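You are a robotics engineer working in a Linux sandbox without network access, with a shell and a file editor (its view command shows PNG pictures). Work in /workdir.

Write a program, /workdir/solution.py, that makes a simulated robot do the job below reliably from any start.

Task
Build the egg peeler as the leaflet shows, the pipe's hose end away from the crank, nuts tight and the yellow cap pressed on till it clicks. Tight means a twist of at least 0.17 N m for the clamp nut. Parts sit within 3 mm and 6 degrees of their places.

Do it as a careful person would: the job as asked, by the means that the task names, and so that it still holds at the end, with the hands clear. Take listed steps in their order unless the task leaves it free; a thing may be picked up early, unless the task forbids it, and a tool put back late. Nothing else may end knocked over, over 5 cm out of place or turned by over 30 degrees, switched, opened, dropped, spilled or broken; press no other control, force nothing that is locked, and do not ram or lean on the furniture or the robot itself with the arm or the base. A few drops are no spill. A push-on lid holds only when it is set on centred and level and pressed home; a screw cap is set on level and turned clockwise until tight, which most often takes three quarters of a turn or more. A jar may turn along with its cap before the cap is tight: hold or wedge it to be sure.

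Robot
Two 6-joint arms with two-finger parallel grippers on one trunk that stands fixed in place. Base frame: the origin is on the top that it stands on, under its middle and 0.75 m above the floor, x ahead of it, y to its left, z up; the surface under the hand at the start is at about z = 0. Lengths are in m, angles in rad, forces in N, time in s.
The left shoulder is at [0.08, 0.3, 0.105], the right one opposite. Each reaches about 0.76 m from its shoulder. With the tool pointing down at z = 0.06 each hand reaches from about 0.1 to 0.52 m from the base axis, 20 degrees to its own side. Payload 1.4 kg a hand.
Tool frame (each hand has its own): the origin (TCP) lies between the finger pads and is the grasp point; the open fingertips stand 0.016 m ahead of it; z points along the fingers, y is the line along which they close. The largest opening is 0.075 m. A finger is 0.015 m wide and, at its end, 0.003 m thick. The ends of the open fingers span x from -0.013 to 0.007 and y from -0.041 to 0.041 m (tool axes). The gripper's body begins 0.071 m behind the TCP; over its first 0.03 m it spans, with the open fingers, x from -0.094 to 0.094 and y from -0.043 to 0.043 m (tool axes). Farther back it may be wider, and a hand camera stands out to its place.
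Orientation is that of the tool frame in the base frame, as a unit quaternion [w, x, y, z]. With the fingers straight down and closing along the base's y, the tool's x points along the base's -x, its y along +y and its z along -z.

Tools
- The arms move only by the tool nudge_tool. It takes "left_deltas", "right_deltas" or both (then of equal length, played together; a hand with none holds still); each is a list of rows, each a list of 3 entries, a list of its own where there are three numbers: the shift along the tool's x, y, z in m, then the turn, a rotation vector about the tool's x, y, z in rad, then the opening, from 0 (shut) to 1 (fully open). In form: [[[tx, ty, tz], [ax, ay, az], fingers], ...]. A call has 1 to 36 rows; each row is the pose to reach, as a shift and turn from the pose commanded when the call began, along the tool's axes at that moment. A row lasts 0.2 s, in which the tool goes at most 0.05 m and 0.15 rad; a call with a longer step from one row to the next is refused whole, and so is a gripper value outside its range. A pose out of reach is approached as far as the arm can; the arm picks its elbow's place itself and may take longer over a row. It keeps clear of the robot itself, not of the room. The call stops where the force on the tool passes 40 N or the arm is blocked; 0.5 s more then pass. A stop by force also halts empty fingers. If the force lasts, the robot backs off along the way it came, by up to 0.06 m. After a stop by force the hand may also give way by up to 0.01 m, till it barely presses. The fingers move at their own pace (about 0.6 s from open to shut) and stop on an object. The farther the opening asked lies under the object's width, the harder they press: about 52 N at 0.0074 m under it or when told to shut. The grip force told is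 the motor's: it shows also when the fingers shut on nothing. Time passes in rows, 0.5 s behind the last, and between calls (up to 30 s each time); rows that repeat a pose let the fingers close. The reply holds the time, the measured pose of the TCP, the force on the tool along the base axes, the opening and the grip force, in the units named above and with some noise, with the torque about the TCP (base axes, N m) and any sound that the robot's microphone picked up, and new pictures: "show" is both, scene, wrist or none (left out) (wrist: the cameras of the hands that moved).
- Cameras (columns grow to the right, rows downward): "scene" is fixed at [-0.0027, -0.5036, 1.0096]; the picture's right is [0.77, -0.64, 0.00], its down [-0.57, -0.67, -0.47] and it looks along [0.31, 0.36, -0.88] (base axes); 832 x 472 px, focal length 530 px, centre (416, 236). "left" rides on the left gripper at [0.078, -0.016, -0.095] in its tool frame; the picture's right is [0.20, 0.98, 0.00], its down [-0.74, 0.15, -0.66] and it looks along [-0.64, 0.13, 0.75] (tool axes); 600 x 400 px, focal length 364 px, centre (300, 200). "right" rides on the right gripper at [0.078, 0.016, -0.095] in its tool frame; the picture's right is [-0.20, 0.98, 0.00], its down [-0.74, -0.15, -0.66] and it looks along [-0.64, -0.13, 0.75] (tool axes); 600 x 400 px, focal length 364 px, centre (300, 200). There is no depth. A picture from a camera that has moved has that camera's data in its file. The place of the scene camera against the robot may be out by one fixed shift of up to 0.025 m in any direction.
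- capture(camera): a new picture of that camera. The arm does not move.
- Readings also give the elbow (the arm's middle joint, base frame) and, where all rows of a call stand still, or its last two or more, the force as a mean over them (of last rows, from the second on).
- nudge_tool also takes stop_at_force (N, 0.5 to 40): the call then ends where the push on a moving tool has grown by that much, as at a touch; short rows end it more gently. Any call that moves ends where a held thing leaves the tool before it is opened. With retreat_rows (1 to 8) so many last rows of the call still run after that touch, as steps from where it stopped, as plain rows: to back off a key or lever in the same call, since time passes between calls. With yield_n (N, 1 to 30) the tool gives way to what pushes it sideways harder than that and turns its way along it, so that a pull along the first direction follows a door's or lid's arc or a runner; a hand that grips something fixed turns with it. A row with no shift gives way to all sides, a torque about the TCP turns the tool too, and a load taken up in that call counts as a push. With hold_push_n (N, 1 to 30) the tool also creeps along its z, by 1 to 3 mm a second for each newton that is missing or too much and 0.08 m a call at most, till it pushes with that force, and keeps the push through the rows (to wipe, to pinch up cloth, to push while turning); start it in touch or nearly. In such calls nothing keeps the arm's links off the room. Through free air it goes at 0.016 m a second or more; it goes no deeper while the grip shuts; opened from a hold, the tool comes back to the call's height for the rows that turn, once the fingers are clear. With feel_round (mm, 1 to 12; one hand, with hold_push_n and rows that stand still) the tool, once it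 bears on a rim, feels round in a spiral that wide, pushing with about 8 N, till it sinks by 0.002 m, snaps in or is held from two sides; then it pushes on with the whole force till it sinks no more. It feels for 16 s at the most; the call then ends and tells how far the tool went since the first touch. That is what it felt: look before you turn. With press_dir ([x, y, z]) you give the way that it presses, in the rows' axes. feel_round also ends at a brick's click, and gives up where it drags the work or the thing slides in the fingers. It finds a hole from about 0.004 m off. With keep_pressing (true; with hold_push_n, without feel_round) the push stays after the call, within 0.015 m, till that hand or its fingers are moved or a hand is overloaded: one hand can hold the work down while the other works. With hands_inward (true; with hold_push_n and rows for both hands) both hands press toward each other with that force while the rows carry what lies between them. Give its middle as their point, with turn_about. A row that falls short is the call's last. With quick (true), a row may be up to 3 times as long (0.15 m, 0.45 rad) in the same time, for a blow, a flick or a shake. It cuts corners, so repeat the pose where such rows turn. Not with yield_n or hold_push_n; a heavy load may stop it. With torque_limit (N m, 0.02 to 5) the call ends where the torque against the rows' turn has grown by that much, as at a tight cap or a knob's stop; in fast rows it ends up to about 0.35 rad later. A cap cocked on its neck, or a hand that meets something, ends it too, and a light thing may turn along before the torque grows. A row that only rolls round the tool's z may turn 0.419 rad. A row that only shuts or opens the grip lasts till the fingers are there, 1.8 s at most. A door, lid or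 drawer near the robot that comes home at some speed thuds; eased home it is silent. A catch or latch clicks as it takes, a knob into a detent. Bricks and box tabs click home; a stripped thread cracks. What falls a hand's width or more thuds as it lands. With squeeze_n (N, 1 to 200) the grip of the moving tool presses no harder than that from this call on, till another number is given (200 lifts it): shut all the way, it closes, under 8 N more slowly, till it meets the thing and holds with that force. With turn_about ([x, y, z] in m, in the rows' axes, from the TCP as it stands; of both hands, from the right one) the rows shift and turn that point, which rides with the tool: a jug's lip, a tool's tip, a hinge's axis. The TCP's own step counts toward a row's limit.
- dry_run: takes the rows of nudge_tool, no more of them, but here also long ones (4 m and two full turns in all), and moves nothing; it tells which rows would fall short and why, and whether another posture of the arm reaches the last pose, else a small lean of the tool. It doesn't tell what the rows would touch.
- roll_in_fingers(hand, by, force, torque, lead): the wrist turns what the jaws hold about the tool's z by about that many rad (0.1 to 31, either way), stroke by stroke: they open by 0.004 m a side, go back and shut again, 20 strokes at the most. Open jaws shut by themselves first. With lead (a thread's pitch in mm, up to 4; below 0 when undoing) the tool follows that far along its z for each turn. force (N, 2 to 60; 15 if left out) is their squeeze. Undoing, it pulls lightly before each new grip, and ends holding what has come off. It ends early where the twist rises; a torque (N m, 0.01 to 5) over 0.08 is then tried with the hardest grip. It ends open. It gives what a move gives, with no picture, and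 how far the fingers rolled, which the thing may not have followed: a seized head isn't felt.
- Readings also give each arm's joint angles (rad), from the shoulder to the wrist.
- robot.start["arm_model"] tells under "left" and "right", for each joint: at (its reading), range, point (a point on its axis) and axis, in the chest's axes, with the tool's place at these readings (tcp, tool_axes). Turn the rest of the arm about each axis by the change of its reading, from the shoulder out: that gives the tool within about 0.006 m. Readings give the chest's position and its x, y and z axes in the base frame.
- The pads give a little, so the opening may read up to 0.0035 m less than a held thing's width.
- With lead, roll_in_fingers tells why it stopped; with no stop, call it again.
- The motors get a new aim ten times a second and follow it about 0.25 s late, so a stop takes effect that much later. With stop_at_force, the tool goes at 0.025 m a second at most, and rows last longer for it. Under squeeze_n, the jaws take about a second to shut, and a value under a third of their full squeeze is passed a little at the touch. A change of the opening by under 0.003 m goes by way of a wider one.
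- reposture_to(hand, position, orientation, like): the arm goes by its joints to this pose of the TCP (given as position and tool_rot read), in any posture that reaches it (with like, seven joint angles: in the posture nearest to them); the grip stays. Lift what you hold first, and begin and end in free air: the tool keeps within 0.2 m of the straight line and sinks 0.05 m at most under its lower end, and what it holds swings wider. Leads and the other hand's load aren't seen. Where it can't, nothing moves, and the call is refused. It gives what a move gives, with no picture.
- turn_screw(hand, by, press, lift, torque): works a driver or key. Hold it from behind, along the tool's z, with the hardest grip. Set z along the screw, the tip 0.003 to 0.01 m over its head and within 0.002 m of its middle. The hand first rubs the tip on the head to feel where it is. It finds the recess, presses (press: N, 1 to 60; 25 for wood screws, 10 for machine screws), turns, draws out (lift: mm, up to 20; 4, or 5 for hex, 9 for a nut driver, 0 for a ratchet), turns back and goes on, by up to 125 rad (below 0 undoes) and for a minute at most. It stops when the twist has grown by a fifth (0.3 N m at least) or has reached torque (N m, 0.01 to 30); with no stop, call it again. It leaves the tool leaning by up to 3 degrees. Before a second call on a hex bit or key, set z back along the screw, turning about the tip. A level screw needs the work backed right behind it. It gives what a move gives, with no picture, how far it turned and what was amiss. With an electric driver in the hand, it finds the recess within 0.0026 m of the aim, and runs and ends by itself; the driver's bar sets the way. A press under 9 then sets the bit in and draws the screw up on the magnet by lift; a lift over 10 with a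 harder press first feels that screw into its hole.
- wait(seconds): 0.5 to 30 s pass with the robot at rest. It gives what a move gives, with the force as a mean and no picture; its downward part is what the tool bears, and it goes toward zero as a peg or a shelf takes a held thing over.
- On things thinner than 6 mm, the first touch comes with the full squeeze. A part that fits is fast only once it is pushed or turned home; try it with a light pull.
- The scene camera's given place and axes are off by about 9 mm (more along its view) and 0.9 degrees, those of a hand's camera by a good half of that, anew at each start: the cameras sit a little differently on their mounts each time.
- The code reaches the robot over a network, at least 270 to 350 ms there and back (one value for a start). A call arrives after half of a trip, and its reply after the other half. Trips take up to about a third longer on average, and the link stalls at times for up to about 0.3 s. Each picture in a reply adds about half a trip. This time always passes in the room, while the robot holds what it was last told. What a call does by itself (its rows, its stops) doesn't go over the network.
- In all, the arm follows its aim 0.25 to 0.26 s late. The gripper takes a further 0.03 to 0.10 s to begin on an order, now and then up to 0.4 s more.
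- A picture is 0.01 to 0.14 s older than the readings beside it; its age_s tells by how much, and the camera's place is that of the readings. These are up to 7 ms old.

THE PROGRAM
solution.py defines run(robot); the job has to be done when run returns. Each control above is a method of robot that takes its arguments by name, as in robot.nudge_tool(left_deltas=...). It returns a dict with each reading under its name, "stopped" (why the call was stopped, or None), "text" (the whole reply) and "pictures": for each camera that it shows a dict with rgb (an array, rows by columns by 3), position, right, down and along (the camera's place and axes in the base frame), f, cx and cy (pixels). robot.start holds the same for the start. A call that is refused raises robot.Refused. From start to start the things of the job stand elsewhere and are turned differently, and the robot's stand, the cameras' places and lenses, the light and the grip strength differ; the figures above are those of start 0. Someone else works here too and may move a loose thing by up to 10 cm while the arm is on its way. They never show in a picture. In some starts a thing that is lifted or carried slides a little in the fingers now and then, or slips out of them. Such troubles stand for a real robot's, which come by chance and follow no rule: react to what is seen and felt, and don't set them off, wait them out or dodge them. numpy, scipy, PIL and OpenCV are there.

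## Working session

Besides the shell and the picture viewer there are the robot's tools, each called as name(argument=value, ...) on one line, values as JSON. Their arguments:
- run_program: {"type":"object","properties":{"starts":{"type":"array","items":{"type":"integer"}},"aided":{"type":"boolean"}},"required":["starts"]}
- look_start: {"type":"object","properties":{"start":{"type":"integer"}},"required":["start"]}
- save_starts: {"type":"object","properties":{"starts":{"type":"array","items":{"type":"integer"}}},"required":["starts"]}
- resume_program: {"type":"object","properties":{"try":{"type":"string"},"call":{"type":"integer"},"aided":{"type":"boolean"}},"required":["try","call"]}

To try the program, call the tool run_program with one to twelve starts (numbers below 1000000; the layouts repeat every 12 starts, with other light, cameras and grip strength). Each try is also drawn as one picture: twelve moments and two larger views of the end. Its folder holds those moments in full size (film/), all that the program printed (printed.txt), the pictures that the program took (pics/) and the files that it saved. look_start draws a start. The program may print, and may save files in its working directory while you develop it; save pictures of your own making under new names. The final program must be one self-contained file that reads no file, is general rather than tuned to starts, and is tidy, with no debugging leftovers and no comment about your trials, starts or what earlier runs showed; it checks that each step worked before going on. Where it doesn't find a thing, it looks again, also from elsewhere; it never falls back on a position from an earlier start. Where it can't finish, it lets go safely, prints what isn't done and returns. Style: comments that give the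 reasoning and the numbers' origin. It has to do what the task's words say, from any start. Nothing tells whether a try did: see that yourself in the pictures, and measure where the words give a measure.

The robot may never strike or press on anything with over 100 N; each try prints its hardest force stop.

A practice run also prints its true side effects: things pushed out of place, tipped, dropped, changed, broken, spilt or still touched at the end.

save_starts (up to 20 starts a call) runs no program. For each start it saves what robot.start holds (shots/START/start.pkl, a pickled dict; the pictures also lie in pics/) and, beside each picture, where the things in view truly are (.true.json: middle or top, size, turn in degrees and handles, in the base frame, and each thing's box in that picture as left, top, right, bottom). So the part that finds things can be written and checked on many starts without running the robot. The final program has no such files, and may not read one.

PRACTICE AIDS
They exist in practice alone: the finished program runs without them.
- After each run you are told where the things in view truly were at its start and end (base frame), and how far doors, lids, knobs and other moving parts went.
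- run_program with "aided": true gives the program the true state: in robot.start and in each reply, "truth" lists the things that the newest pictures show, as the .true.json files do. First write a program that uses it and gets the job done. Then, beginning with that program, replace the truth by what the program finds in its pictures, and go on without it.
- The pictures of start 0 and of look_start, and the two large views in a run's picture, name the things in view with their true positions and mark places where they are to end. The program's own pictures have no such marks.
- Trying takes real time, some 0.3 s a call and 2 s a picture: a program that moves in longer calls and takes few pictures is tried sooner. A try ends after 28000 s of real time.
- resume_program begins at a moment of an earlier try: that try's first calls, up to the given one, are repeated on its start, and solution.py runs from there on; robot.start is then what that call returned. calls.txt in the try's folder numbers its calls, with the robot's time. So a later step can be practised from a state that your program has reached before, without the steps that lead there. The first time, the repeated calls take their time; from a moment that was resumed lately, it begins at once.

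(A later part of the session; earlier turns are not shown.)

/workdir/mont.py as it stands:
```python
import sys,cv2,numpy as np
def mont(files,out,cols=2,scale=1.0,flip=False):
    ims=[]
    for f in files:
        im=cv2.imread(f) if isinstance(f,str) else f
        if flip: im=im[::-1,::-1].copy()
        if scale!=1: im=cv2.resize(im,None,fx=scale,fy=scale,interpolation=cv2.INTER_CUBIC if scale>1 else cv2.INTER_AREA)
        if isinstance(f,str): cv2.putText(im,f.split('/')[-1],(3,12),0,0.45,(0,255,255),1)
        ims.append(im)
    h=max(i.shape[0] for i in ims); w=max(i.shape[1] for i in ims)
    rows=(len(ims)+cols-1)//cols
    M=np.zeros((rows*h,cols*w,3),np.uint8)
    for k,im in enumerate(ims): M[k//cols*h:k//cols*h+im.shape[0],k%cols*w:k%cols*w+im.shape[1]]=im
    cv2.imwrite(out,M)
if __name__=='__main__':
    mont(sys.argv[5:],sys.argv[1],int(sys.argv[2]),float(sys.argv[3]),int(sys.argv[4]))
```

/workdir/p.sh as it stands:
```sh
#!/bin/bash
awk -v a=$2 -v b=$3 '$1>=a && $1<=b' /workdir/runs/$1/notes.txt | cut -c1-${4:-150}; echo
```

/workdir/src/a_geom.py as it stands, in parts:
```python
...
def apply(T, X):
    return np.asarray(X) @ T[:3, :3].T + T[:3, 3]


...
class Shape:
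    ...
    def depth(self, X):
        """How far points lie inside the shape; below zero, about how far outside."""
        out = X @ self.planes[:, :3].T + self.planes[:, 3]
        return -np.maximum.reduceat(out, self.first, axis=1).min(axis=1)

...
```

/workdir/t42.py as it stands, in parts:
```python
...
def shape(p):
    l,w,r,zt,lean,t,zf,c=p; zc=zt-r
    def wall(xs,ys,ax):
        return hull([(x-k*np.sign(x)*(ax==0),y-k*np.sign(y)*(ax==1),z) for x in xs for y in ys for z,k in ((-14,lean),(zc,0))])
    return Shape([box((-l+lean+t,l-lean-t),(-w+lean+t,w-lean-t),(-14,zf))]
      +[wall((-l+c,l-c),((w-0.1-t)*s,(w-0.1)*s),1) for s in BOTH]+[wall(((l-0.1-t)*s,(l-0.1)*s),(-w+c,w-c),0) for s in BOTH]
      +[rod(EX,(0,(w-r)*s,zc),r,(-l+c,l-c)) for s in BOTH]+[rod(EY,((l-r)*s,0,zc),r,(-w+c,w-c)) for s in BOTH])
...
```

run_program(starts=[3,5,8,28], aided=true)

```text
start 3: the program ran to its end; ended at 2847 s after 1122 calls; force stops 0; side effects: none; picture: runs/032_start3/film.png
truly, at the start (base frame, m): peeler frame middle [0.452, -0.1, 0.053], turned 94.0 degrees; shell pan middle [0.263, 0.173, 0.022], turned -17.0 degrees; bearing block middle [0.256, 0.049, 0.018], turned 167.0 degrees; bearing block middle [0.111, -0.133, 0.013], turned 66.0 degrees; drive roller middle [0.369, 0.208, 0.026], turned -90.0 degrees; idle roller middle [0.424, 0.219, 0.026], turned -90.0 degrees; spray pipe middle [0.481, 0.213, 0.028], turned -90.0 degrees; bearing clamp middle [0.277, -0.105, 0.032], turned 140.0 degrees; side guard middle [0.435, -0.37, 0.031], turned -90.0 degrees; bearing clamp middle [0.114, -0.465, 0.032], turned 66.0 degrees; side guard middle [0.49, -0.37, 0.031], turned -90.0 degrees; spacer middle [0.192, -0.421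, 0.01], turned 78.0 degrees; crank wheel middle [0.321, -0.398, 0.028], turned -83.0 degrees; clamp nut middle [0.378, -0.606, 0.007], turned -161.0 degrees; clamp nut middle [0.343, -0.563, 0.011], turned 177.0 degrees; clamp nut middle [0.301, -0.317, 0.015], turned -125.0 degrees
truly, at the end (base frame, m): peeler frame middle [0.452, -0.1, 0.053], turned 94.0 degrees; shell pan middle [0.455, -0.138, 0.03], turned 94.0 degrees; bearing block middle [0.46, -0.226, 0.063], turned 94.0 degrees; bearing block middle [0.45, -0.055, 0.063], turned 94.0 degrees; drive roller middle [0.466, -0.123, 0.063], turned 93.0 degrees; idle roller middle [0.442, -0.135, 0.063], turned 93.0 degrees; spray pipe middle [0.481, 0.213, 0.028], turned -90.0 degrees; bearing clamp middle [0.449, -0.056, 0.108], turned -86.0 degrees; side guard middle [0.435, -0.37, 0.031], turned -90.0 degrees; bearing clamp middle [0.46, -0.245, 0.107], turned 75.0 degrees; side guard middle [0.49, -0.37, 0.031], turned -90.0 degrees; spacer middle [0.192, -0.421, 0.01], turned 78.0 degrees; crank wheel middle [0.321, -0.398, 0.028], turned -83.0 degrees; clamp nut middle [0.414, -0.228, 0.098], turned -30.0 degrees; clamp nut middle [0.507, -0.222, 0.083], turned 179.0 degrees; clamp nut middle [0.496, -0.052, 0.098], turned 95.0 degrees
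EXC Trouble('the hand does not get where it should') settle:1632 < set_down:2263 < recover:2648 < build:2658 < build:2666 | raise Trouble("the hand does not get where it should")
done 10 calls 1100 t 2847.3 real 2592 | 297:the hand does not get where it should | 375:the hand does not get where it should | 384:no hand can take the bearing clamp | 443:the hand does not get where it should | 462:the bearing clamp has moved | 480:the bearing clamp has moved | 493:the bearing clamp is not where it was | 522:the bearing clamp is not where it was | 565:the bearing clamp is not where it was | 603:the hand does not get where it should | 765:the hand does not get where it should | 822:the clamp nut is not down on its seat | 849:the hand does not get where it should | 860:the hand does not get where it should | 873:the

start 5: the program ran to its end; ended at 1974 s after 833 calls; force stops 0; side effects: none; picture: runs/032_start5/film.png
truly, at the start (base frame, m): peeler frame middle [0.33, -0.005, 0.053], turned -90.0 degrees; shell pan middle [0.16, 0.235, 0.014], turned -97.0 degrees; bearing block middle [0.196, 0.401, 0.018], turned -127.0 degrees; bearing block middle [0.115, -0.018, 0.013], turned -24.0 degrees; drive roller middle [0.369, 0.308, 0.026], turned -90.0 degrees; idle roller middle [0.424, 0.319, 0.026], turned -90.0 degrees; spray pipe middle [0.312, 0.331, 0.018], turned 93.0 degrees; bearing clamp middle [0.469, -0.077, 0.032], turned 126.0 degrees; side guard middle [0.435, -0.27, 0.031], turned -90.0 degrees; bearing clamp middle [0.321, -0.252, 0.04], turned -168.0 degrees; side guard middle [0.49, -0.27, 0.031], turned -90.0 degrees; spacer middle [0.52, -0.26, 0.021], turned -66.0 degrees; crank wheel middle [0.414, -0.422, 0.028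], turned 44.0 degrees; clamp nut middle [0.216, -0.071, 0.007], turned -114.0 degrees; clamp nut middle [0.117, -0.437, 0.007], turned -35.0 degrees; clamp nut middle [0.173, -0.108, 0.007], turned 95.0 degrees
truly, at the end (base frame, m): peeler frame middle [0.33, -0.005, 0.053], turned -90.0 degrees; shell pan middle [0.329, 0.037, 0.03], turned -90.0 degrees; bearing block middle [0.329, 0.12, 0.063], turned 90.0 degrees; bearing block middle [0.33, -0.051, 0.063], turned -90.0 degrees; drive roller middle [0.317, 0.021, 0.063], turned -90.0 degrees; idle roller middle [0.342, 0.032, 0.063], turned -90.0 degrees; spray pipe middle [0.329, 0.051, 0.132], turned -90.0 degrees; bearing clamp middle [0.329, -0.05, 0.108], turned 90.0 degrees; side guard middle [0.295, 0.035, 0.081], turned 90.0 degrees; bearing clamp middle [0.33, 0.119, 0.108], turned -90.0 degrees; side guard middle [0.365, 0.036, 0.081], turned -90.0 degrees; crank wheel middle [0.316, -0.118, 0.094], turned -85.0 degrees; clamp nut middle [0.283, 0.12, 0.098], turned 3.0 degrees; clamp nut middle [0.283, -0.05, 0.098], turned -61.0 degrees; clamp nut middle [0.377, 0.12, 0.098], turned 85.0 degrees; clamp nut middle [0.377, -0.05, 0.098], turned -21.0 degrees
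done 17 calls 811 t 1973.8 real 1602 | 57:the fingers missed the shell pan | 65:a move was cut short: out of reach | 87:the fingers missed the shell pan | 307:the hand does not get where it should

start 8: the program ran to its end; ended at 1802 s after 632 calls; force stops 0; side effects: none; picture: runs/032_start8/film.png
truly, at the start (base frame, m): peeler frame middle [0.321, 0.164, 0.053], turned -89.0 degrees; shell pan middle [0.154, 0.501, 0.019], turned 0.0 degrees; bearing block middle [0.175, 0.373, 0.018], turned 135.0 degrees; bearing block middle [0.469, 0.216, 0.013], turned 70.0 degrees; drive roller middle [0.35, 0.468, 0.026], turned -86.0 degrees; idle roller middle [0.404, 0.482, 0.026], turned -85.0 degrees; spray pipe middle [0.47, 0.577, 0.015], turned -72.0 degrees; bearing clamp middle [0.49, 0.066, 0.032], turned -22.0 degrees; side guard middle [0.419, -0.113, 0.031], turned -90.0 degrees; bearing clamp middle [0.226, -0.345, 0.032], turned -62.0 degrees; side guard middle [0.474, -0.113, 0.031], turned -90.0 degrees; spacer middle [0.202, 0.245, 0.013], turned 137.0 degrees; crank wheel middle [0.463, -0.323, 0.024], turned -66.0 degrees; clamp nut middle [0.197, 0.142, 0.007], turned 150.0 degrees; clamp nut middle [0.162, -0.065, 0.007], turned -131.0 degrees; clamp nut middle [0.056, -0.166, 0.007], turned 80.0 degrees
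truly, at the end (base frame, m): peeler frame middle [0.321, 0.164, 0.053], turned -89.0 degrees; shell pan middle [0.321, 0.204, 0.03], turned -89.0 degrees; bearing block middle [0.175, 0.373, 0.018], turned 135.0 degrees; bearing block middle [0.469, 0.216, 0.013], turned 70.0 degrees; drive roller middle [0.35, 0.468, 0.026], turned -86.0 degrees; idle roller middle [0.404, 0.482, 0.026], turned -85.0 degrees; spray pipe middle [0.47, 0.577, 0.015], turned -72.0 degrees; bearing clamp middle [0.49, 0.066, 0.032], turned -22.0 degrees; side guard middle [0.419, -0.113, 0.031], turned -90.0 degrees; side guard middle [0.474, -0.113, 0.031], turned -90.0 degrees; crank wheel middle [0.463, -0.323, 0.024], turned -66.0 degrees; clamp nut middle [0.197, 0.142, 0.007], turned 150.0 degrees; folded yellow t-shirt middle [0.242, -0.58, 0.031], turned -89.0 degrees; roller board middle [0.36, 0.47, 0.016], turned -86.0 degrees
EXC Missing('the shell pan is not where it was') study:1830 < approach:2155 < pick:2179 < advance:2601 < build:2660 | raise Missing(thing)
done 0 calls 623 t 1802.1 real 1394 | 112:the shell pan is not down on its seat | 154:the shell pan is not down on its seat | 194:the shell pan is not down on its seat | 233:the shell pan is not down on its seat | 291:the shell pan is not down on its seat | 363:the shell pan is not down on its seat | 402:the shell pan is not down on its seat | 442:the shell pan is not down on its seat | 459:the shell pan has slipped out | 545:no shell pan is to be seen | 576:no hand can take the shell pan | 616:the shell pan is not where it was

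start 28: the program ran to its end; ended at 2159 s after 866 calls; force stops 0; side effects: none; picture: runs/032_start28/film.png
truly, at the start (base frame, m): peeler frame middle [0.384, 0.002, 0.053], turned 107.0 degrees; shell pan middle [0.19, 0.279, 0.019], turned 111.0 degrees; bearing block middle [0.345, 0.471, 0.013], turned 87.0 degrees; bearing block middle [0.318, 0.248, 0.021], turned 0.0 degrees; drive roller middle [0.369, 0.308, 0.026], turned -90.0 degrees; idle roller middle [0.424, 0.319, 0.026], turned -90.0 degrees; spray pipe middle [0.481, 0.313, 0.028], turned -90.0 degrees; bearing clamp middle [0.185, -0.292, 0.032], turned 3.0 degrees; side guard middle [0.435, -0.27, 0.031], turned -90.0 degrees; bearing clamp middle [0.111, -0.471, 0.032], turned 164.0 degrees; side guard middle [0.49, -0.27, 0.031], turned -90.0 degrees; spacer middle [0.599, -0.247, 0.013], turned 178.0 degrees; crank wheel middle [0.409, -0.442, 0.028], turned 166.0 degrees; clamp nut middle [0.325, -0.23, 0.015], turned 145.0 degrees; clamp nut middle [0.245, 0.039, 0.007], turned -159.0 degrees; clamp nut middle [0.216, -0.496, 0.007], turned 178.0 degrees
truly, at the end (base frame, m): peeler frame middle [0.384, 0.002, 0.053], turned 108.0 degrees; shell pan middle [0.395, -0.036, 0.03], turned -72.0 degrees; bearing block middle [0.369, 0.045, 0.063], turned 108.0 degrees; bearing block middle [0.421, -0.117, 0.063], turned -72.0 degrees; drive roller middle [0.403, -0.018, 0.063], turned 108.0 degrees; idle roller middle [0.381, -0.034, 0.063], turned 108.0 degrees; spray pipe middle [0.398, -0.049, 0.132], turned 108.0 degrees; bearing clamp middle [0.369, 0.045, 0.108], turned 107.0 degrees; side guard middle [0.429, -0.027, 0.081], turned -72.0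 degrees; bearing clamp middle [0.42, -0.118, 0.108], turned -73.0 degrees; side guard middle [0.362, -0.048, 0.081], turned -72.0 degrees; crank wheel middle [0.362, 0.114, 0.094], turned 108.0 degrees; clamp nut middle [0.325, 0.031, 0.098], turned 146.0 degrees; clamp nut middle [0.415, 0.059, 0.098], turned 17.0 degrees; clamp nut middle [0.466, -0.103, 0.098], turned -92.0 degrees; clamp nut middle [0.376, -0.131, 0.098], turned 164.0 degrees
done 17 calls 846 t 2158.5 real 1765 | 71:the shell pan has moved | 79:the shell pan is not where it was
```

```bash
cd /workdir; python summ.py 032 | cut -c1-260 | grep -v "^ end" | awk '/start8/{f=1} /start28/{f=0} !f'; ./p.sh 032_start8 50 160 | cut -c1-200
```

```text
== 032_start3 survey 166s lack [] 
 44/206s pan L4> 
 74/289s pan R0 d-0.4 ok0.80(-1.5 3.1 1.1) 
 114/385s block R0 d0.0 ok0.73(-0.7 -0.5 0.5) 
 152/464s block R1 d-0.2 ok0.71(-0.2 0.1 0.5) 
 187/550s roller L4> 
 214/618s roller R0 d0.2 ok0.66(1.2 2.6 -1.2) 
 252/707s roller L6 d-1.2 ok0.86(0.6 2.4 -0.4) 
 287/788s clamp R0 !!297:the hand does not get where it should 
 308/836s clamp L1 d1.1 ok0.68(-0.4 -0.3 -0.2) 
 364/959s clamp R21> !!375:the hand does not get where it should !!384:no hand can take the bearing clamp 
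 432/1190s clamp L20> !!443:the hand does not get where it should 
 459/1260s clamp L19> !!462:the bearing clamp has moved 
 477/1317s clamp L20> !!480:the bearing clamp has moved !!493:the bearing clamp is not where it was !!522:the bearing clamp is not where it was !!565:the bearing clamp is not where it was 
 593/1793s clamp R0 !!603:the hand does not get where it should 
 612/1836s clamp R2 d0.6 ok0.65(0.4 0.2 0.8) 
 647/1913s nut R1 d-0.3 ok0.77(0.3 0.3 1.6) Tr135 
 688/2014s nut R2 d-1.7 ok0.73(0.0 -0.1 -0.3) Tr135 
 727/2117s nut R3 d-0.1 ok0.70(0.1 0.1 -0.6) Tr60 !!765:the hand does not get where it should Tr37 
 794/2269s nut R6 d-4.1 ok0.66(0.1 -1.2 -4.0) ok0.76(-0.6 0.3 -4.9) !!822:the clamp nut is not down on its seat 
 829/2338s nut R1 <840:load 0.61 1mm 8d> !!849:the hand does not get where it should !!860:the hand does not get where it should !!873:the hand does not get where it should !!886:the hand does not get where it should !!899:the hand does not get where it should
== 032_start5 survey 190s lack [] 
 47/219s pan L2 !!57:the fingers missed the shell pan !!65:a move was cut short: out of reach 
 75/289s pan R8 !!87:the fingers missed the shell pan 
 97/347s pan R7> <107:load 0.69 2mm 7d> 
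 123/410s pan L0 <138:load 0.54 6mm 1d> d-1.5 ok0.90(0.6 0.6 -2.3) 
 162/489s block L0 d0.7 ok0.74(0.2 -0.1 0.9) 
 196/565s block R0 d1.5 ok0.73(-0.0 -0.7 1.2) 
 229/641s roller L0 d1.8 ok0.77(0.1 0.1 0.7) 
 263/718s roller L8 d-0.6 ok0.76(-0.1 0.6 -0.5) 
 297/797s clamp R0 !!307:the hand does not get where it should 
 316/840s clamp R0 d3.4 ok0.79(0.3 -1.0 0.6) 
 354/911s clamp R3 d0.6 ok0.66(-0.2 -0.1 0.6) 
 397/1014s nut L2 d-1.2 ok0.80(0.4 -0.0 0.7) Tl135 
 446/1130s nut R2 d0.3 ok0.82(0.3 0.0 1.0) Tr135 
 488/1249s nut L2 d-1.7 ok0.74(0.7 0.4 -0.4) Tl135 
 532/1354s nut R2 d0.2 ok0.80(-0.4 -0.1 1.5) Tr135 
 573/1456s guard R0 d-0.2 ok0.87(0.1 -0.9 0.3) 
 616/1551s guard R1 d-0.7 ok0.94(0.7 0.7 0.3) 
 665/1648s spacer R1 d-1.0 ok0.82(-0.3 -0.8 -0.4) 
 703/1723s wheel R1 d-1.8 ok0.77(-0.4 -0.2 -0.9) ok0.71(-0.3 0.4 -2.8) 
 744/1807s cap R1 d-1.1 [763:snap] 
 774/1879s pipe L2 d-0.6 ok0.74(-0.8 1.4 0.4) 
== 032_start28 survey 262s lack ['clamp nut'] 
 68/294s pan L1 !!71:the shell pan has moved !!79:the shell pan is not where it was 
 93/382s pan L5> 
 124/468s pan R0 d-1.5 ok0.84(2.2 2.6 -3.8) ok0.80(-0.5 1.6 0.4) 
 168/575s block L1 d0.7 ok0.70(-0.8 0.2 1.1) 
 199/641s block L4 d-0.9 ok0.49(0.3 0.1 0.1) 
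 236/718s roller L1 d0.3 ok0.72(1.8 0.7 -1.5) 
 272/797s roller L5 d-0.0 ok0.77(-0.5 1.4 -2.0) 
 303/874s clamp R0 d1.5 ok0.73(0.5 -0.3 -0.4) 
 342/966s clamp L2 d2.9 ok0.66(0.2 -0.3 0.6) 
 386/1070s nut R1 d-1.1 ok0.81(-0.0 -0.3 0.1) Tr135 
 427/1193s nut L2 d-0.2 ok0.73(0.1 -0.1 0.5) Tl67 
 475/1303s nut R6 d1.2 ok0.77(-0.0 0.2 1.3) Tr135 
 529/1450s nut R3 d-0.5 ok0.80(0.8 0.6 0.3) Tr67 
 576/1551s guard R0 d-2.3 ok0.96(0.9 -0.4 -2.1) 
 619/1651s guard R1 d-2.1 ok0.93(0.3 0.2 -0.4) 
 664/1746s spacer R1 d-1.6 ok0.77(0.6 0.0 0.1) 
 707/1834s wheel R4> 
 737/1911s wheel L0 d-1.8 ok0.64(0.3 0.2 -1.6) 
 773/1983s cap L1 d-1.5 [794:snap] 
 804/2050s pipe L1 d-1.0 ok0.63(-0.7 1.4 -0.6) 
50 247  see shell pan left 0.72 0.71 [-0.0 0.4 0.4 0.0 0.0 0.1] [0.3 -0.0 0.0]
54 254  gap 53.60 54.00 off [-0.1 -1.1 -0.9 -0.1 -0.2 -0.1]
57 264   load 0.51 0.72 [-0.1 -0.2 -0.6 -0.0 -0.5 -0.3] [0.7 -0.0 -0.1]
59 268   frame 0.75 0.31 [0.1 1.0 -0.3 -0.1 0.1 0.2]
61 272   load 0.51 0.72 [0.0 -0.0 0.1 0.0 -0.0 0.0] [0.7 -0.0 -0.1]
61 272   frame 0.83 0.07 [-0.3 -0.2 -0.1 0.0 -0.0 -0.1]
63 275   off [-0.1 0.1 -0.3 0.1 0.1 0.2]
66 280  down [1.3 0.6 64.3 -0.3 -0.5 0.2] [-1.0 0.2 3.0] 
67 281   load 0.52 0.72 [0.0 -0.0 0.0 -0.0 -0.1 -0.0] [0.7 -0.0 -0.1]
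72 290  down [2.2 0.3 65.0 -0.3 0.1 0.2] [-0.7 0.8 3.9] 
73 291   load 0.52 0.72 [0.0 0.0 0.0 -0.0 -0.1 -0.1] [0.7 -0.0 -0.1]
79 301  down [-1.8 1.1 65.5 0.0 -0.2 0.3] [0.1 -0.4 2.6] 
80 302   load 0.52 0.72 [-0.0 -0.0 -0.0 0.0 0.1 0.1] [0.7 -0.0 -0.1]
91 322  down [0.1 1.9 29.1 0.1 0.0 0.1] [-0.3 -1.1 4.9] 
92 323   load 0.55 0.75 [0.0 0.2 0.0 0.1 2.8 0.4] [-0.9 -0.0 0.2]
103 342  down [0.7 -1.9 -0.0 0.1 0.2 0.3] [-0.3 -0.9 1.9] 
104 343   load 0.54 0.71 [-0.1 0.1 -0.3 -0.0 -0.2 -0.1] [0.7 0.0 -0.2]
110 354   frame 0.73 0.77 [-0.2 -0.7 0.1 0.1 0.0 -0.1]
110 354    along [84.0 72.7 76.8 72.0 78.4 71.2 74.0] [2.1 -1.2 4.7 -10.0 12.4 -16.7 18.3]
110 354  seated shell pan 0.84 0.57 [2.2 -2.0 -2.8 -0.5 -0.2 0.1]
112 363   frame 0.68 0.61 [-0.2 0.3 1.0 -0.1 -0.1 0.1]
112 363    along [92.7 86.4 86.4 80.0 83.5 75.4 78.2] [0.6 -4.7 3.0 -9.8 12.5 -16.5 13.5]
112 363  seated shell pan 0.93 0.54 [-1.6 -0.6 -3.2 -0.3 0.4 0.6]
112 363 TROUBLE the shell pan is not down on its seat
116 372  study shell pan ['l', 'l'] 0.73 [2.0 -0.6 2.3 0.3 -0.3 -0.2] [318, 319]
118 382  see shell pan left 0.78 0.52 [-0.1 -0.0 -0.7 0.0 -0.0 -0.1] [0.0 -1.9 -0.0]
118 382 PICK shell pan left 0.33 [321.2 202.3 29.0] [-3.4 0.0 12.5] [0.0 -1.7 -9.8] False
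121 387  see shell pan left 0.65 0.65 [0.3 0.0 -0.1 0.0 -0.0 -0.0] [0.0 -1.8 -0.0]
125 394  gap 53.20 54.00 off [-0.7 0.1 -0.3 0.1 0.1 0.2]
128 400   load 0.56 0.72 [-0.2 0.1 -1.0 0.1 -0.7 0.4] [-0.0 -0.0 0.0]
130 405   frame 0.74 0.37 [0.6 -0.2 -0.2 -0.2 -0.0 0.1]
132 409   load 0.56 0.72 [0.0 -0.0 0.0 0.0 -0.0 0.0] [-0.0 -0.0 0.0]
132 409   frame 0.82 0.07 [-0.2 -0.1 -0.1 0.0 -0.0 -0.0]
136 415   off [-0.8 0.2 -0.4 0.3 -0.1 0.1]
145 432  down [-0.5 0.3 -1.1 -0.3 0.2 0.1] [0.9 0.0 3.0] 
146 433   load 0.57 0.70 [-0.0 -0.1 -0.2 0.0 0.0 0.0] [0.2 0.0 -0.0]
152 444   frame 0.73 0.77 [-0.3 -0.3 -0.4 0.2 0.2 -0.1]
152 444    along [85.6 81.1 82.0 69.3 77.4 72.2 72.0] [0.9 -1.3 3.5 -10.1 12.2 -17.3 18.8]
152 444  seated shell pan 0.86 0.48 [1.5 -0.9 -2.8 -0.5 0.1 -0.6]
154 453   frame 0.70 0.61 [-0.2 0.7 0.8 -0.1 -0.1 0.2]
154 453    along [92.8 85.8 83.8 78.9 84.5 75.3 77.7] [-0.6 -5.9 1.0 -9.5 11.5 -18.4 12.3]
154 453  seated shell pan 0.93 0.54 [-2.1 0.5 -3.1 -0.0 0.1 -0.1]
154 453 TROUBLE the shell pan is not down on its seat
158 470  study shell pan ['l', 'l'] 0.75 [2.6 -2.0 1.1 0.1 -0.1 0.1] [284, 333]
160 479  see shell pan left 0.76 0.52 [-0.2 -0.0 -0.1 0.0 0.0 -0.3] [-0.0 0.8 0.0]
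160 479 PICK shell pan left 0.33 [321.1 202.2 28.6] [-3.4 0.0 12.5] [0.0 -1.7 -9.8] False
```

```bash
cd /workdir; ./p.sh 032_start3 280 312 | cut -c1-230; echo; ./p.sh 032_start5 290 318 | cut -c1-230; echo;  ./p.sh 032_start3 352 445 | cut -c1-230; cat t63.py; python t63.py 032_start3 clamp 280 830 | cut -c1-200 | head -60
```

```text
280 768   frame 0.62 0.82 [-1.5 1.0 0.7 -0.1 0.1 -0.0]
280 768    along [86.2 75.3 67.7 69.6 67.4 65.3 55.3] [2.3 -5.2 9.7 -9.0 10.6 -16.8 19.6]
280 768  seated idle roller 0.86 0.74 [0.6 2.4 -0.4 0.8 0.1 -0.0]
280 768 STAGE 3 done rss 567
285 783  study bearing clamp ['r', 'r'] 0.70 [-0.5 -0.2 0.6 0.1 0.8 0.2] [294, 337]
287 788  see bearing clamp right 0.63 0.79 [1.7 0.3 -0.7 0.0 -0.0 -0.1] [0.0 0.0 0.0]
287 788 PICK bearing clamp right 0.08 [278.7 -106.3 20.2] [0.0 2.7 3.6] [1.1 1.3 -9.8] False
290 794  see bearing clamp right 0.66 0.78 [0.7 -0.4 -0.8 0.0 -0.0 -0.1] [0.0 0.0 0.0]
297 805    settle [-0.4 -0.2 -4.1 -0.0 0.3 0.0] [7.6 1.4 20.5 7.5 0.1 -1.5] [-0.8 0.2 6.5] [-0.3 1.1 0.2] 
297 805 TROUBLE the hand does not get where it should
305 828  study bearing clamp ['l', 'l'] 0.73 [-2.8 1.4 2.5 -0.1 0.0 -0.5] [367, 413]
308 836  see bearing clamp left 0.59 0.42 [0.6 -0.8 -1.8 -0.0 -0.0 0.2] [0.0 0.0 0.0]
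308 836 PICK bearing clamp left 1.39 [277.2 -105.9 20.2] [0.0 -4.1 9.8] [-4.1 -4.9 -7.7] False
311 841  see bearing clamp left 0.64 0.57 [-0.4 -0.4 -0.8 -0.0 -0.0 0.2] [0.0 0.0 0.0]


290 771   frame 0.66 0.65 [0.1 -1.1 0.7 0.0 0.0 -0.2]
290 771    along [72.4 71.3 75.5 49.1 54.9 45.4 42.7] [-0.8 -2.7 -0.6 -12.4 8.6 -18.7 18.6]
290 771  seated idle roller 0.76 0.51 [-0.1 0.6 -0.5 0.2 -0.0 0.7]
290 771 STAGE 3 done rss 625
295 792   tray 0.50 [-0.7 2.3 0.0 0.0 0.0 0.1]
295 792  study bearing clamp ['r', 'r'] 0.71 [0.1 1.7 3.0 -0.3 0.3 0.6] [273, 278]
297 797  see bearing clamp right 0.70 0.77 [-0.0 -0.5 -3.3 0.1 -0.0 -0.1] [0.0 0.0 0.0]
297 797 PICK bearing clamp right 0.27 [320.2 -251.2 28.4] [0.0 -2.7 3.6] [-0.4 1.7 -9.8] False
300 803  see bearing clamp right 0.72 0.78 [-0.4 1.4 -1.2 0.0 -0.0 0.1] [0.0 0.0 0.0]
307 814    settle [-0.1 0.2 -4.1 -0.1 0.1 -0.0] [2.0 0.9 20.8 10.3 -2.2 -15.9] [-0.3 0.3 6.9] [-0.1 0.4 -0.2] 
307 814 TROUBLE the hand does not get where it should
314 832  study bearing clamp ['r', 'r'] 0.73 [0.1 0.2 1.9 0.6 0.3 0.1] [345, 340]
316 840  see bearing clamp right 0.60 0.77 [0.0 2.8 -1.3 -0.0 -0.0 0.1] [0.0 0.0 0.0]
316 840 PICK bearing clamp right 0.27 [468.7 -74.3 21.1] [0.0 2.7 3.6] [1.4 1.0 -9.8] False


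354 928  study bearing clamp ['l', 'r'] 0.39 [-0.7 -3.3 0.3 -3.9 -4.6 -2.6] [457, 355]
356 935  see bearing clamp right 0.26 0.47 [3.3 -3.9 0.1 -0.0 0.0 0.2] [0.0 0.0 0.0]
361 947  study bearing clamp ['r', 'r'] 0.39 [3.4 -2.4 -4.7 4.3 -0.2 2.8] [332, 355]
364 959  see bearing clamp right 0.39 0.48 [0.8 -8.6 0.0 -0.0 0.0 0.0] [0.0 0.0 0.0]
364 959 PICK bearing clamp right 21.19 [540.2 -224.1 6.1] [11.2 -23.9 -16.0] [3.0 1.7 -9.4] [200.0 -40.0 9.5]
368 968  see bearing clamp right 0.51 0.35 [-0.2 1.0 1.8 -0.0 0.0 0.1] [0.0 0.0 0.0]
375 979    settle [0.9 -1.2 -7.6 -0.5 0.2 -0.2] [-0.2 6.2 14.7 7.2 -1.5 15.0] [-2.4 -0.1 4.7] [0.2 0.1 -0.1] 
375 979 TROUBLE the hand does not get where it should
384 1016  study bearing clamp ['l', 'r'] 0.38 [4.4 -0.4 2.1 0.0 4.9 0.9] [475, 395]
384 1016 TROUBLE no hand can take the bearing clamp
421 1161   tray 0.39 [3.3 -3.2 0.0 0.0 0.0 0.3]
421 1161  study bearing clamp ['l', 'l'] 0.36 [-1.3 -0.3 0.0 0.4 -3.9 -0.7] [420, 337]
424 1169  see bearing clamp left 0.22 0.63 [1.4 -0.9 0.1 -0.0 -0.0 0.1] [0.0 0.0 0.0]
429 1182  study bearing clamp ['l', 'l'] 0.53 [-4.4 3.6 -1.5 -1.6 -21.9 -1.3] [386, 385]
432 1190  see bearing clamp left 0.19 0.78 [3.1 -1.5 0.5 0.0 0.0 -0.1] [0.0 0.0 0.0]
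432 1190 PICK bearing clamp left 19.88 [532.2 12.4 5.2] [11.5 28.1 -19.9] [4.1 -1.4 -9.0] [260.0 -80.0 9.5]
435 1198  see bearing clamp left 0.22 0.65 [2.6 0.6 0.3 0.0 0.0 -0.1] [0.0 0.0 0.0]
443 1211    settle [-0.8 1.1 -10.5 0.5 0.7 0.1] [-5.9 8.5 10.3 8.6 -1.1 11.3] [-2.6 2.9 5.0] [-2.9 1.9 -1.8] 
443 1211 TROUBLE the hand does not get where it should

from devtools import *
def hist(run,name,a=0,b=10**6):
    L=load_log(run); last=None
    for r in L[1:]:
        if not a<=r['call'][0]<=b: continue
        T=[(tuple(np.round(np.array(t['centre'])*1000).astype(int).tolist()),t['yaw'],t.get('tilt')) for t in r.get('truth',[]) if name in t['name']]
        if T and r.get('pictures') and T!=last: print(r['call'][0],T); last=T
if __name__=='__main__': hist(sys.argv[1],sys.argv[2],*map(int,sys.argv[3:]))
280 [((277, -105, 32), 140.0, 0), ((114, -465, 32), 66.0, 0), ((378, -606, 7), -161.0, 0), ((343, -563, 11), 177.0, 90), ((257, -584, 7), 70.0, 0)]
305 [((277, -105, 32), 140.0, 0), ((114, -465, 32), 66.0, 0), ((378, -606, 7), -161.0, 0), ((343, -563, 11), 177.0, 90), ((301, -317, 15), -125.0, 0)]
308 [((277, -105, 32), 140.0, 0), ((114, -465, 32), 66.0, 0), ((378, -606, 7), -161.0, 0), ((343, -563, 11), 177.0, 90), ((257, -584, 7), 70.0, 0)]
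324 [((444, -52, 172), -87.0, 2), ((114, -465, 32), 66.0, 0), ((378, -606, 7), -161.0, 0), ((343, -563, 11), 177.0, 90), ((301, -317, 15), -125.0, 0)]
327 [((305, -52, 183), -87.0, 1), ((114, -465, 32), 66.0, 0), ((378, -606, 7), -161.0, 0), ((343, -563, 11), 177.0, 90), ((301, -317, 15), -125.0, 0)]
329 [((447, -55, 136), -86.0, 1), ((114, -465, 32), 66.0, 0), ((378, -606, 7), -161.0, 0), ((343, -563, 11), 177.0, 90), ((301, -317, 15), -125.0, 0)]
334 [((449, -55, 132), -86.0, 0), ((114, -465, 32), 66.0, 0), ((378, -606, 7), -161.0, 0), ((343, -563, 11), 177.0, 90), ((301, -317, 15), -125.0, 0)]
344 [((450, -55, 108), -87.0, 0), ((114, -465, 32), 66.0, 0), ((378, -606, 7), -161.0, 0), ((343, -563, 11), 177.0, 90), ((301, -317, 15), -125.0, 0)]
348 [((449, -55, 108), -87.0, 0), ((114, -465, 32), 66.0, 0), ((378, -606, 7), -161.0, 0), ((343, -563, 11), 177.0, 90), ((301, -317, 15), -125.0, 0)]
381 [((449, -55, 108), -87.0, 0), ((114, -465, 32), 66.0, 0), ((378, -606, 7), -161.0, 0), ((343, -563, 11), 177.0, 90), ((257, -584, 7), 70.0, 0)]
388 [((449, -55, 108), -87.0, 0), ((114, -465, 32), 66.0, 0), ((378, -606, 7), -161.0, 0), ((343, -563, 11), 177.0, 90), ((301, -317, 15), -125.0, 0)]
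410 [((449, -55, 108), -87.0, 0), ((114, -465, 32), 66.0, 0), ((378, -606, 7), -161.0, 0), ((343, -563, 11), 177.0, 90), ((257, -584, 7), 70.0, 0)]
414 [((449, -55, 108), -87.0, 0), ((114, -465, 32), 66.0, 0), ((378, -606, 7), -161.0, 0), ((343, -563, 11), 177.0, 90), ((301, -317, 15), -125.0, 0)]
418 [((449, -55, 108), -87.0, 0), ((114, -465, 32), 66.0, 0), ((378, -606, 7), -161.0, 0), ((343, -563, 11), 177.0, 90), ((257, -584, 7), 70.0, 0)]
421 [((449, -55, 108), -87.0, 0), ((114, -465, 32), 66.0, 0), ((378, -606, 7), -161.0, 0), ((343, -563, 11), 177.0, 90), ((301, -317, 15), -125.0, 0)]
457 [((449, -55, 108), -87.0, 0), ((114, -465, 32), 66.0, 0), ((378, -606, 7), -161.0, 0), ((343, -563, 11), 177.0, 90), ((257, -584, 7), 70.0, 0)]
459 [((449, -55, 108), -87.0, 0), ((114, -465, 32), 66.0, 0), ((378, -606, 7), -161.0, 0), ((343, -563, 11), 177.0, 90), ((301, -317, 15), -125.0, 0)]
493 [((449, -55, 108), -87.0, 0), ((114, -465, 32), 66.0, 0), ((378, -606, 7), -161.0, 0), ((343, -563, 11), 177.0, 90), ((257, -584, 7), 70.0, 0)]
496 [((449, -55, 108), -87.0, 0), ((114, -465, 32), 66.0, 0), ((378, -606, 7), -161.0, 0), ((343, -563, 11), 177.0, 90), ((301, -317, 15), -125.0, 0)]
544 [((449, -55, 108), -87.0, 0), ((114, -465, 32), 66.0, 0), ((378, -606, 7), -161.0, 0), ((343, -563, 11), 177.0, 90), ((257, -584, 7), 70.0, 0)]
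546 [((449, -55, 108), -87.0, 0), ((114, -465, 32), 66.0, 0), ((378, -606, 7), -161.0, 0), ((343, -563, 11), 177.0, 90), ((301, -317, 15), -125.0, 0)]
557 [((449, -55, 108), -87.0, 0), ((114, -465, 32), 66.0, 0), ((378, -606, 7), -161.0, 0), ((343, -563, 11), 177.0, 90), ((257, -584, 7), 70.0, 0)]
559 [((449, -55, 108), -87.0, 0), ((114, -465, 32), 66.0, 0), ((378, -606, 7), -161.0, 0), ((343, -563, 11), 177.0, 90), ((301, -317, 15), -125.0, 0)]
563 [((449, -55, 108), -87.0, 0), ((114, -465, 32), 66.0, 0), ((378, -606, 7), -161.0, 0), ((343, -563, 11), 177.0, 90), ((257, -584, 7), 70.0, 0)]
565 [((449, -55, 108), -87.0, 0), ((114, -465, 32), 66.0, 0), ((378, -606, 7), -161.0, 0), ((343, -563, 11), 177.0, 90), ((301, -317, 15), -125.0, 0)]
576 [((449, -55, 108), -87.0, 0), ((114, -465, 32), 66.0, 0), ((378, -606, 7), -161.0, 0), ((343, -563, 11), 177.0, 90), ((257, -584, 7), 70.0, 0)]
580 [((449, -55, 108), -87.0, 0), ((114, -465, 32), 66.0, 0), ((378, -606, 7), -161.0, 0), ((343, -563, 11), 177.0, 90), ((301, -317, 15), -125.0, 0)]
589 [((449, -55, 108), -87.0, 0), ((114, -465, 32), 66.0, 0), ((378, -606, 7), -161.0, 0), ((343, -563, 11), 177.0, 90), ((257, -584, 7), 70.0, 0)]
591 [((449, -55, 108), -87.0, 0), ((114, -465, 32), 66.0, 0), ((378, -606, 7), -161.0, 0), ((343, -563, 11), 177.0, 90), ((301, -317, 15), -125.0, 0)]
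593 [((449, -55, 108), -87.0, 0), ((114, -465, 32), 66.0, 0), ((378, -606, 7), -161.0, 0), ((343, -563, 11), 177.0, 90), ((257, -584, 7), 70.0, 0)]
608 [((449, -55, 108), -87.0, 0), ((114, -465, 32), 66.0, 0), ((378, -606, 7), -161.0, 0), ((343, -563, 11), 177.0, 90), ((301, -317, 15), -125.0, 0)]
610 [((449, -55, 108), -87.0, 0), ((114, -465, 32), 66.0, 0), ((378, -606, 7), -161.0, 0), ((343, -563, 11), 177.0, 90), ((257, -584, 7), 70.0, 0)]
623 [((449, -55, 108), -87.0, 0), ((460, -226, 170), 93.0, 1), ((378, -606, 7), -161.0, 0), ((343, -563, 11), 177.0, 90), ((301, -317, 15), -125.0, 0)]
625 [((449, -55, 108), -87.0, 0), ((398, -162, 184), 93.0, 1), ((378, -606, 7), -161.0, 0), ((343, -563, 11), 177.0, 90), ((301, -317, 15), -125.0, 0)]
628 [((449, -55, 108), -87.0, 0), ((456, -226, 135), 93.0, 1), ((378, -606, 7), -161.0, 0), ((343, -563, 11), 177.0, 90), ((301, -317, 15), -125.0, 0)]
636 [((449, -55, 108), -87.0, 0), ((460, -225, 108), 93.0, 0), ((378, -606, 7), -161.0, 0), ((343, -563, 11), 177.0, 90), ((301, -317, 15), -125.0, 0)]
640 [((449, -55, 108), -87.0, 0), ((461, -225, 108), 93.0, 0), ((378, -606, 7), -161.0, 0), ((343, -563, 11), 177.0, 90), ((301, -317, 15), -125.0, 0)]
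657 [((449, -55, 108), -87.0, 0), ((461, -225, 108), 93.0, 0), ((378, -606, 7), -161.0, 0), ((343, -563, 11), 177.0, 90), ((403, -60, 149), -76.0, 0)]
659 [((449, -55, 108), -87.0, 0), ((461, -225, 108), 93.0, 0), ((378, -606, 7), -161.0, 0), ((343, -563, 11), 177.0, 90), ((402, -58, 110), -76.0, 0)]
665 [((449, -55, 108), -87.0, 0), ((461, -225, 108), 93.0, 0), ((378, -606, 7), -161.0, 0), ((343, -563, 11), 177.0, 90), ((403, -58, 99), -76.0, 0)]
684 [((450, -55, 108), -86.0, 0), ((461, -225, 108), 93.0, 0), ((378, -606, 7), -161.0, 0), ((343, -563, 11), 177.0, 90), ((403, -58, 98), 15.0, 0)]
686 [((450, -55, 108), -86.0, 0), ((461, -225, 108), 93.0, 0), ((378, -606, 7), -161.0, 0), ((343, -563, 11), 177.0, 90), ((257, -584, 7), 70.0, 0)]
691 [((450, -55, 108), -86.0, 0), ((461, -225, 108), 93.0, 0), ((378, -606, 7), -161.0, 0), ((343, -563, 11), 177.0, 90), ((403, -58, 98), 15.0, 0)]
697 [((450, -55, 108), -86.0, 0), ((461, -225, 108), 93.0, 0), ((415, -231, 147), -113.0, 1), ((343, -563, 11), 177.0, 90), ((403, -58, 98), 15.0, 0)]
699 [((450, -55, 108), -86.0, 0), ((461, -225, 108), 93.0, 0), ((413, -229, 111), -113.0, 1), ((343, -563, 11), 177.0, 90), ((403, -58, 98), 15.0, 0)]
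705 [((450, -55, 108), -86.0, 0), ((461, -225, 108), 93.0, 0), ((414, -228, 99), -113.0, 0), ((343, -563, 11), 177.0, 90), ((403, -58, 98), 15.0, 0)]
709 [((450, -55, 108), -86.0, 0), ((461, -225, 108), 93.0, 0), ((414, -228, 99), -114.0, 0), ((343, -563, 11), 177.0, 90), ((403, -58, 98), 15.0, 0)]
723 [((450, -55, 108), -86.0, 0), ((461, -225, 108), 94.0, 0), ((414, -228, 98), -22.0, 0), ((343, -563, 11), 177.0, 90), ((257, -584, 7), 70.0, 0)]
737 [((450, -55, 108), -86.0, 0), ((461, -225, 108), 94.0, 0), ((414, -228, 98), -22.0, 0), ((343, -563, 11), 177.0, 90), ((497, -55, 147), -76.0, 1)]
740 [((450, -55, 108), -86.0, 0), ((461, -225, 108), 94.0, 0), ((414, -228, 98), -22.0, 0), ((343, -563, 11), 177.0, 90), ((497, -54, 109), -76.0, 0)]
750 [((450, -55, 108), -86.0, 0), ((461, -225, 108), 94.0, 0), ((414, -228, 98), -22.0, 0), ((343, -563, 11), 177.0, 90), ((496, -52, 99), -76.0, 0)]
754 [((450, -55, 108), -86.0, 0), ((461, -225, 108), 94.0, 0), ((414, -228, 98), -22.0, 0), ((343, -563, 11), 177.0, 90), ((496, -52, 99), -77.0, 0)]
770 [((449, -56, 108), -86.0, 0), ((461, -225, 108), 94.0, 0), ((414, -228, 98), -22.0, 0), ((343, -563, 11), 177.0, 90), ((496, -52, 99), -77.0, 0)]
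790 [((449, -56, 108), -86.0, 0), ((461, -225, 108), 94.0, 0), ((414, -228, 98), -22.0, 0), ((343, -563, 11), 177.0, 90), ((403, -58, 98), 15.0, 0)]
806 [((449, -56, 108), -86.0, 0), ((461, -225, 108), 94.0, 0), ((414, -228, 98), -22.0, 0), ((509, -223, 146), -177.0, 176), ((403, -58, 98), 15.0, 0)]
809 [((449, -56, 108), -86.0, 0), ((461, -225, 108), 94.0, 0), ((414, -228, 98), -22.0, 0), ((506, -220, 110), -177.0, 176), ((403, -58, 98), 15.0, 0)]
815 [((449, -56, 108), -86.0, 0), ((461, -225, 108), 94.0, 0), ((414, -228, 98), -22.0, 0), ((507, -222, 93), -177.0, 177), ((403, -58, 98), 15.0, 0)]
819 [((449, -56, 108), -86.0, 0), ((461, -225, 108), 94.0, 0), ((414, -228, 98), -22.0, 0), ((507, -223, 93), -177.0, 180), ((403, -58, 98), 15.0, 0)]
```

```bash
cd /workdir; ./p.sh 032_start3 780 875 | cut -c1-200; python t63.py 032_start3 clamp 820 905 | cut -c1-200 | head -30; cat > t84.py <<'E'
from devtools import *
G=GRASPS[CLAMP]
for k,T in enumerate(G.tools[:,0]):
    if abs(T[2,3]-0.0036)<0.0005 and T[2,2]<-0.9:
        P=np.vstack([TIP_POINTS,ROOT_POINTS])+EY*(G.width[k]+G.spare[k])/2
        print(np.round(T[:3,3]*1000,1),np.round(T[:3,2],2),G.width[k],G.spare[k],CLAMP.shape.depth(apply(T,P)).max()*1000,CLAMP.shape.depth(apply(T,P[::2])).max()*1000,apply(T,P)[:,2].min())
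E
python t84.py; python show.py -s 1.3 -c 2 -d 0 032_start3:819 821 840 290
```

```text
780 2223    stroke 37.24 [0.3 3.4 -0.7] 22.00 0.01 
782 2228    stroke 36.65 [0.4 3.3 -0.4] 21.20 0.01 
784 2232    stroke 36.62 [0.1 4.4 -0.5] 20.50 0.05 
786 2236    stroke 36.97 [0.7 4.1 -0.5] 20.60 0.02 
792 2258  study clamp nut ['r', 'r'] 0.64 [-0.8 -0.3 0.2 0.9 -0.0 1.1] [279, 293]
794 2269  see clamp nut right 0.85 0.40 [-0.5 -1.1 -0.2 0.0 -0.0 0.0] [0.0 0.0 0.0]
794 2269 PICK clamp nut right 5.84 [343.7 -563.0 11.4] [9.1 -2.3 -10.2] [-2.8 -6.3 -7.3] False
798 2279  see clamp nut right 0.55 1.00 [0.1 -0.8 0.0 0.0 -0.0 -0.0] [0.0 0.0 0.0]
803 2287  gap 21.10 22.80 off [1.5 -0.6 -0.6 -0.2 -0.2 0.2]
806 2297   load 0.59 0.67 [0.6 -0.0 0.4 -0.0 0.2 -0.0] [0.0 0.0 0.0]
806 2297   frame 0.55 0.47 [-0.7 2.1 -0.1 -0.1 -0.2 -0.1]
809 2301   load 0.60 0.68 [-0.1 -0.0 0.4 -0.0 0.7 -0.0] [0.0 0.0 0.0]
809 2301   frame 0.56 0.40 [0.2 0.0 -0.3 -0.0 -0.2 -0.0]
810 2303   off [0.6 -0.2 0.9 0.0 -0.2 0.0]
814 2310  down [0.3 -3.8 -4.1 -0.9 0.4 -0.0] [0.8 0.6 3.8] 
815 2311   load 0.60 0.68 [-0.3 -0.1 0.4 -0.0 0.5 -0.0] [0.0 0.0 0.0]
819 2318   frame 0.58 0.52 [0.4 -1.2 0.3 -0.1 -0.1 -0.1]
819 2318  seated clamp nut 0.66 1.00 [0.1 -1.2 -4.0 -0.0 -0.1 0.0]
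822 2324   frame 0.57 0.37 [-0.2 0.2 -0.7 -0.0 0.1 0.0]
822 2324  seated clamp nut 0.76 1.00 [-0.6 0.3 -4.9 0.1 -0.8 0.0]
822 2324 TROUBLE the clamp nut is not down on its seat
827 2333  study clamp nut ['r', 'r'] 0.63 [0.8 -1.4 -1.2 0.1 0.9 -0.0] [268, 252]
829 2338  see clamp nut right 0.76 0.92 [0.2 -0.4 0.0 0.0 -0.0 -0.0] [0.0 0.0 0.0]
829 2338 PICK clamp nut right 1.25 [507.8 -223.9 93.1] [2.3 4.0 6.8] [3.1 -1.5 -9.4] False
832 2344  see clamp nut right 0.69 0.93 [0.2 0.1 -0.0 -0.0 0.0 -0.0] [0.0 0.0 0.0]
836 2350  gap 22.10 22.80 off [0.2 -0.9 -0.4 -0.9 0.1 2.4]
840 2356   load 0.61 0.53 [-0.8 -0.3 -0.7 -0.0 -8.1 0.0] [0.0 0.0 0.0]
842 2361   frame 0.42 0.37 [0.1 -1.1 0.1 -0.0 0.2 0.1]
845 2367   load 0.59 0.47 [0.3 -0.2 -0.3 -0.0 0.4 0.0] [0.0 0.0 0.0]
845 2367   frame 0.46 0.16 [0.4 -0.4 -0.0 0.1 -0.1 -0.1]
849 2373    settle [0.5 -0.1 -9.2 -0.3 0.9 0.0] [1.9 6.9 8.8 13.2 0.7 0.8] [0.7 -0.3 5.5] [-0.2 0.1 -0.2] 
849 2373 TROUBLE the hand does not get where it should
850 2374   load 0.60 0.48 [0.1 -0.1 -0.1 -0.0 0.1 0.0] [0.0 0.0 0.0]
853 2379   load 0.55 0.54 [-0.3 -0.0 0.4 -0.0 -0.1 0.0] [0.0 0.0 0.0]
856 2386   load 0.61 0.54 [0.2 0.1 -0.2 -0.0 0.1 0.0] [0.0 0.0 0.0]
860 2393    settle [0.8 1.1 -17.1 0.0 1.8 0.2] [2.0 6.6 9.2 12.9 -0.4 -4.3] [-1.7 -0.3 11.5] [-1.0 -0.3 -0.3] 
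860 2393 TROUBLE the hand does not get where it should
863 2398   load 0.71 0.54 [-0.1 -0.0 0.1 -0.0 -0.1 0.0] [0.0 0.0 0.0]
866 2405   load 0.54 0.54 [-0.1 -0.1 0.2 -0.0 -0.6 0.0] [0.0 0.0 0.0]
869 2409   load 0.49 0.54 [0.1 0.0 -0.4 -0.0 -0.1 0.0] [0.0 0.0 0.0]
873 2416    settle [1.1 0.4 -16.3 -0.3 1.9 -0.1] [1.9 6.8 9.0 13.1 1.2 3.3] [-1.9 -0.9 11.4] [-0.5 1.1 -0.4] 
873 2416 TROUBLE the hand does not get where it should

822 [((449, -56, 108), -86.0, 0), ((461, -225, 108), 94.0, 0), ((414, -228, 98), -22.0, 0), ((507, -223, 93), -177.0, 180), ((403, -58, 98), 15.0, 0)]
840 [((449, -56, 108), -86.0, 0), ((453, -228, 121), 90.0, 13), ((414, -228, 98), -28.0, 0), ((507, -223, 148), 176.0, 172), ((403, -58, 98), 15.0, 0)]
842 [((449, -56, 108), -86.0, 0), ((453, -228, 121), 90.0, 13), ((414, -228, 98), -28.0, 0), ((446, -160, 162), 176.0, 173), ((496, -52, 98), 95.0, 0)]
845 [((449, -56, 108), -86.0, 0), ((453, -229, 120), 91.0, 13), ((414, -228, 98), -28.0, 0), ((505, -221, 121), -154.0, 180), ((403, -58, 98), 15.0, 0)]
850 [((449, -56, 108), -86.0, 0), ((453, -231, 120), 91.0, 14), ((414, -228, 98), -28.0, 0), ((505, -222, 120), -154.0, 179), ((403, -58, 98), 15.0, 0)]
853 [((449, -56, 108), -86.0, 0), ((453, -230, 120), 91.0, 14), ((414, -228, 98), -28.0, 0), ((505, -222, 141), -169.0, 179), ((403, -58, 98), 15.0, 0)]
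856 [((449, -56, 108), -86.0, 0), ((453, -231, 120), 91.0, 14), ((414, -228, 98), -28.0, 0), ((505, -225, 121), -124.0, 178), ((496, -52, 98), 95.0, 0)]
863 [((449, -56, 108), -86.0, 0), ((453, -230, 120), 90.0, 14), ((414, -228, 98), -28.0, 0), ((503, -226, 152), -124.0, 178), ((496, -52, 98), 95.0, 0)]
866 [((449, -56, 108), -86.0, 0), ((453, -230, 120), 90.0, 14), ((414, -228, 98), -28.0, 0), ((504, -222, 144), -169.0, 178), ((403, -58, 98), 15.0, 0)]
869 [((449, -56, 108), -86.0, 0), ((453, -231, 120), 90.0, 14), ((414, -228, 98), -28.0, 0), ((505, -222, 120), -169.0, 179), ((403, -58, 98), 15.0, 0)]
876 [((449, -56, 108), -86.0, 0), ((453, -230, 120), 90.0, 14), ((414, -228, 98), -28.0, 0), ((504, -222, 150), -169.0, 178), ((403, -58, 98), 15.0, 0)]
879 [((449, -56, 108), -86.0, 0), ((453, -230, 120), 90.0, 14), ((414, -228, 98), -28.0, 0), ((503, -224, 145), -124.0, 178), ((496, -52, 98), 95.0, 0)]
882 [((449, -56, 108), -86.0, 0), ((453, -231, 120), 90.0, 14), ((414, -228, 98), -28.0, 0), ((504, -224, 121), -124.0, 179), ((496, -52, 98), 95.0, 0)]
889 [((449, -56, 108), -86.0, 0), ((453, -231, 120), 90.0, 14), ((414, -228, 98), -28.0, 0), ((503, -225, 151), -125.0, 178), ((496, -52, 98), 95.0, 0)]
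892 [((449, -56, 108), -86.0, 0), ((453, -231, 120), 90.0, 14), ((414, -228, 98), -28.0, 0), ((504, -221, 141), 176.0, 177), ((403, -58, 98), 15.0, 0)]
895 [((449, -56, 108), -86.0, 0), ((453, -230, 120), 89.0, 13), ((414, -228, 98), -28.0, 0), ((504, -221, 119), 161.0, 179), ((403, -58, 98), 15.0, 0)]
902 [((449, -56, 108), -86.0, 0), ((453, -230, 120), 89.0, 13), ((414, -228, 98), -28.0, 0), ((503, -222, 146), 162.0, 177), ((403, -58, 98), 15.0, 0)]
904 [((449, -56, 108), -86.0, 0), ((453, -230, 120), 89.0, 13), ((414, -228, 98), -28.0, 0), ((504, -223, 143), -169.0, 179), ((403, -58, 98), 15.0, 0)]
[ 0.  -2.7  3.6] [ 0.    0.17 -0.98] 0.0077 0.009000000000000001 0.5500000000000002 -1.4448475717307885 -0.013502320783385605
[ 0. -2.  4.] [ 0.  0. -1.] 0.0077 0.009000000000000001 0.5500000000000002 -2.05 -0.012300000000000002
[0.  2.7 3.6] [ 0.   -0.17 -0.98] 0.0077 0.009000000000000001 0.5500000000000002 -1.444847571730792 -0.013502320783385601
[0. 2. 4.] [ 0. -0. -1.] 0.0077 0.009000000000000001 0.5500000000000002 -2.05 -0.012300000000000002
```

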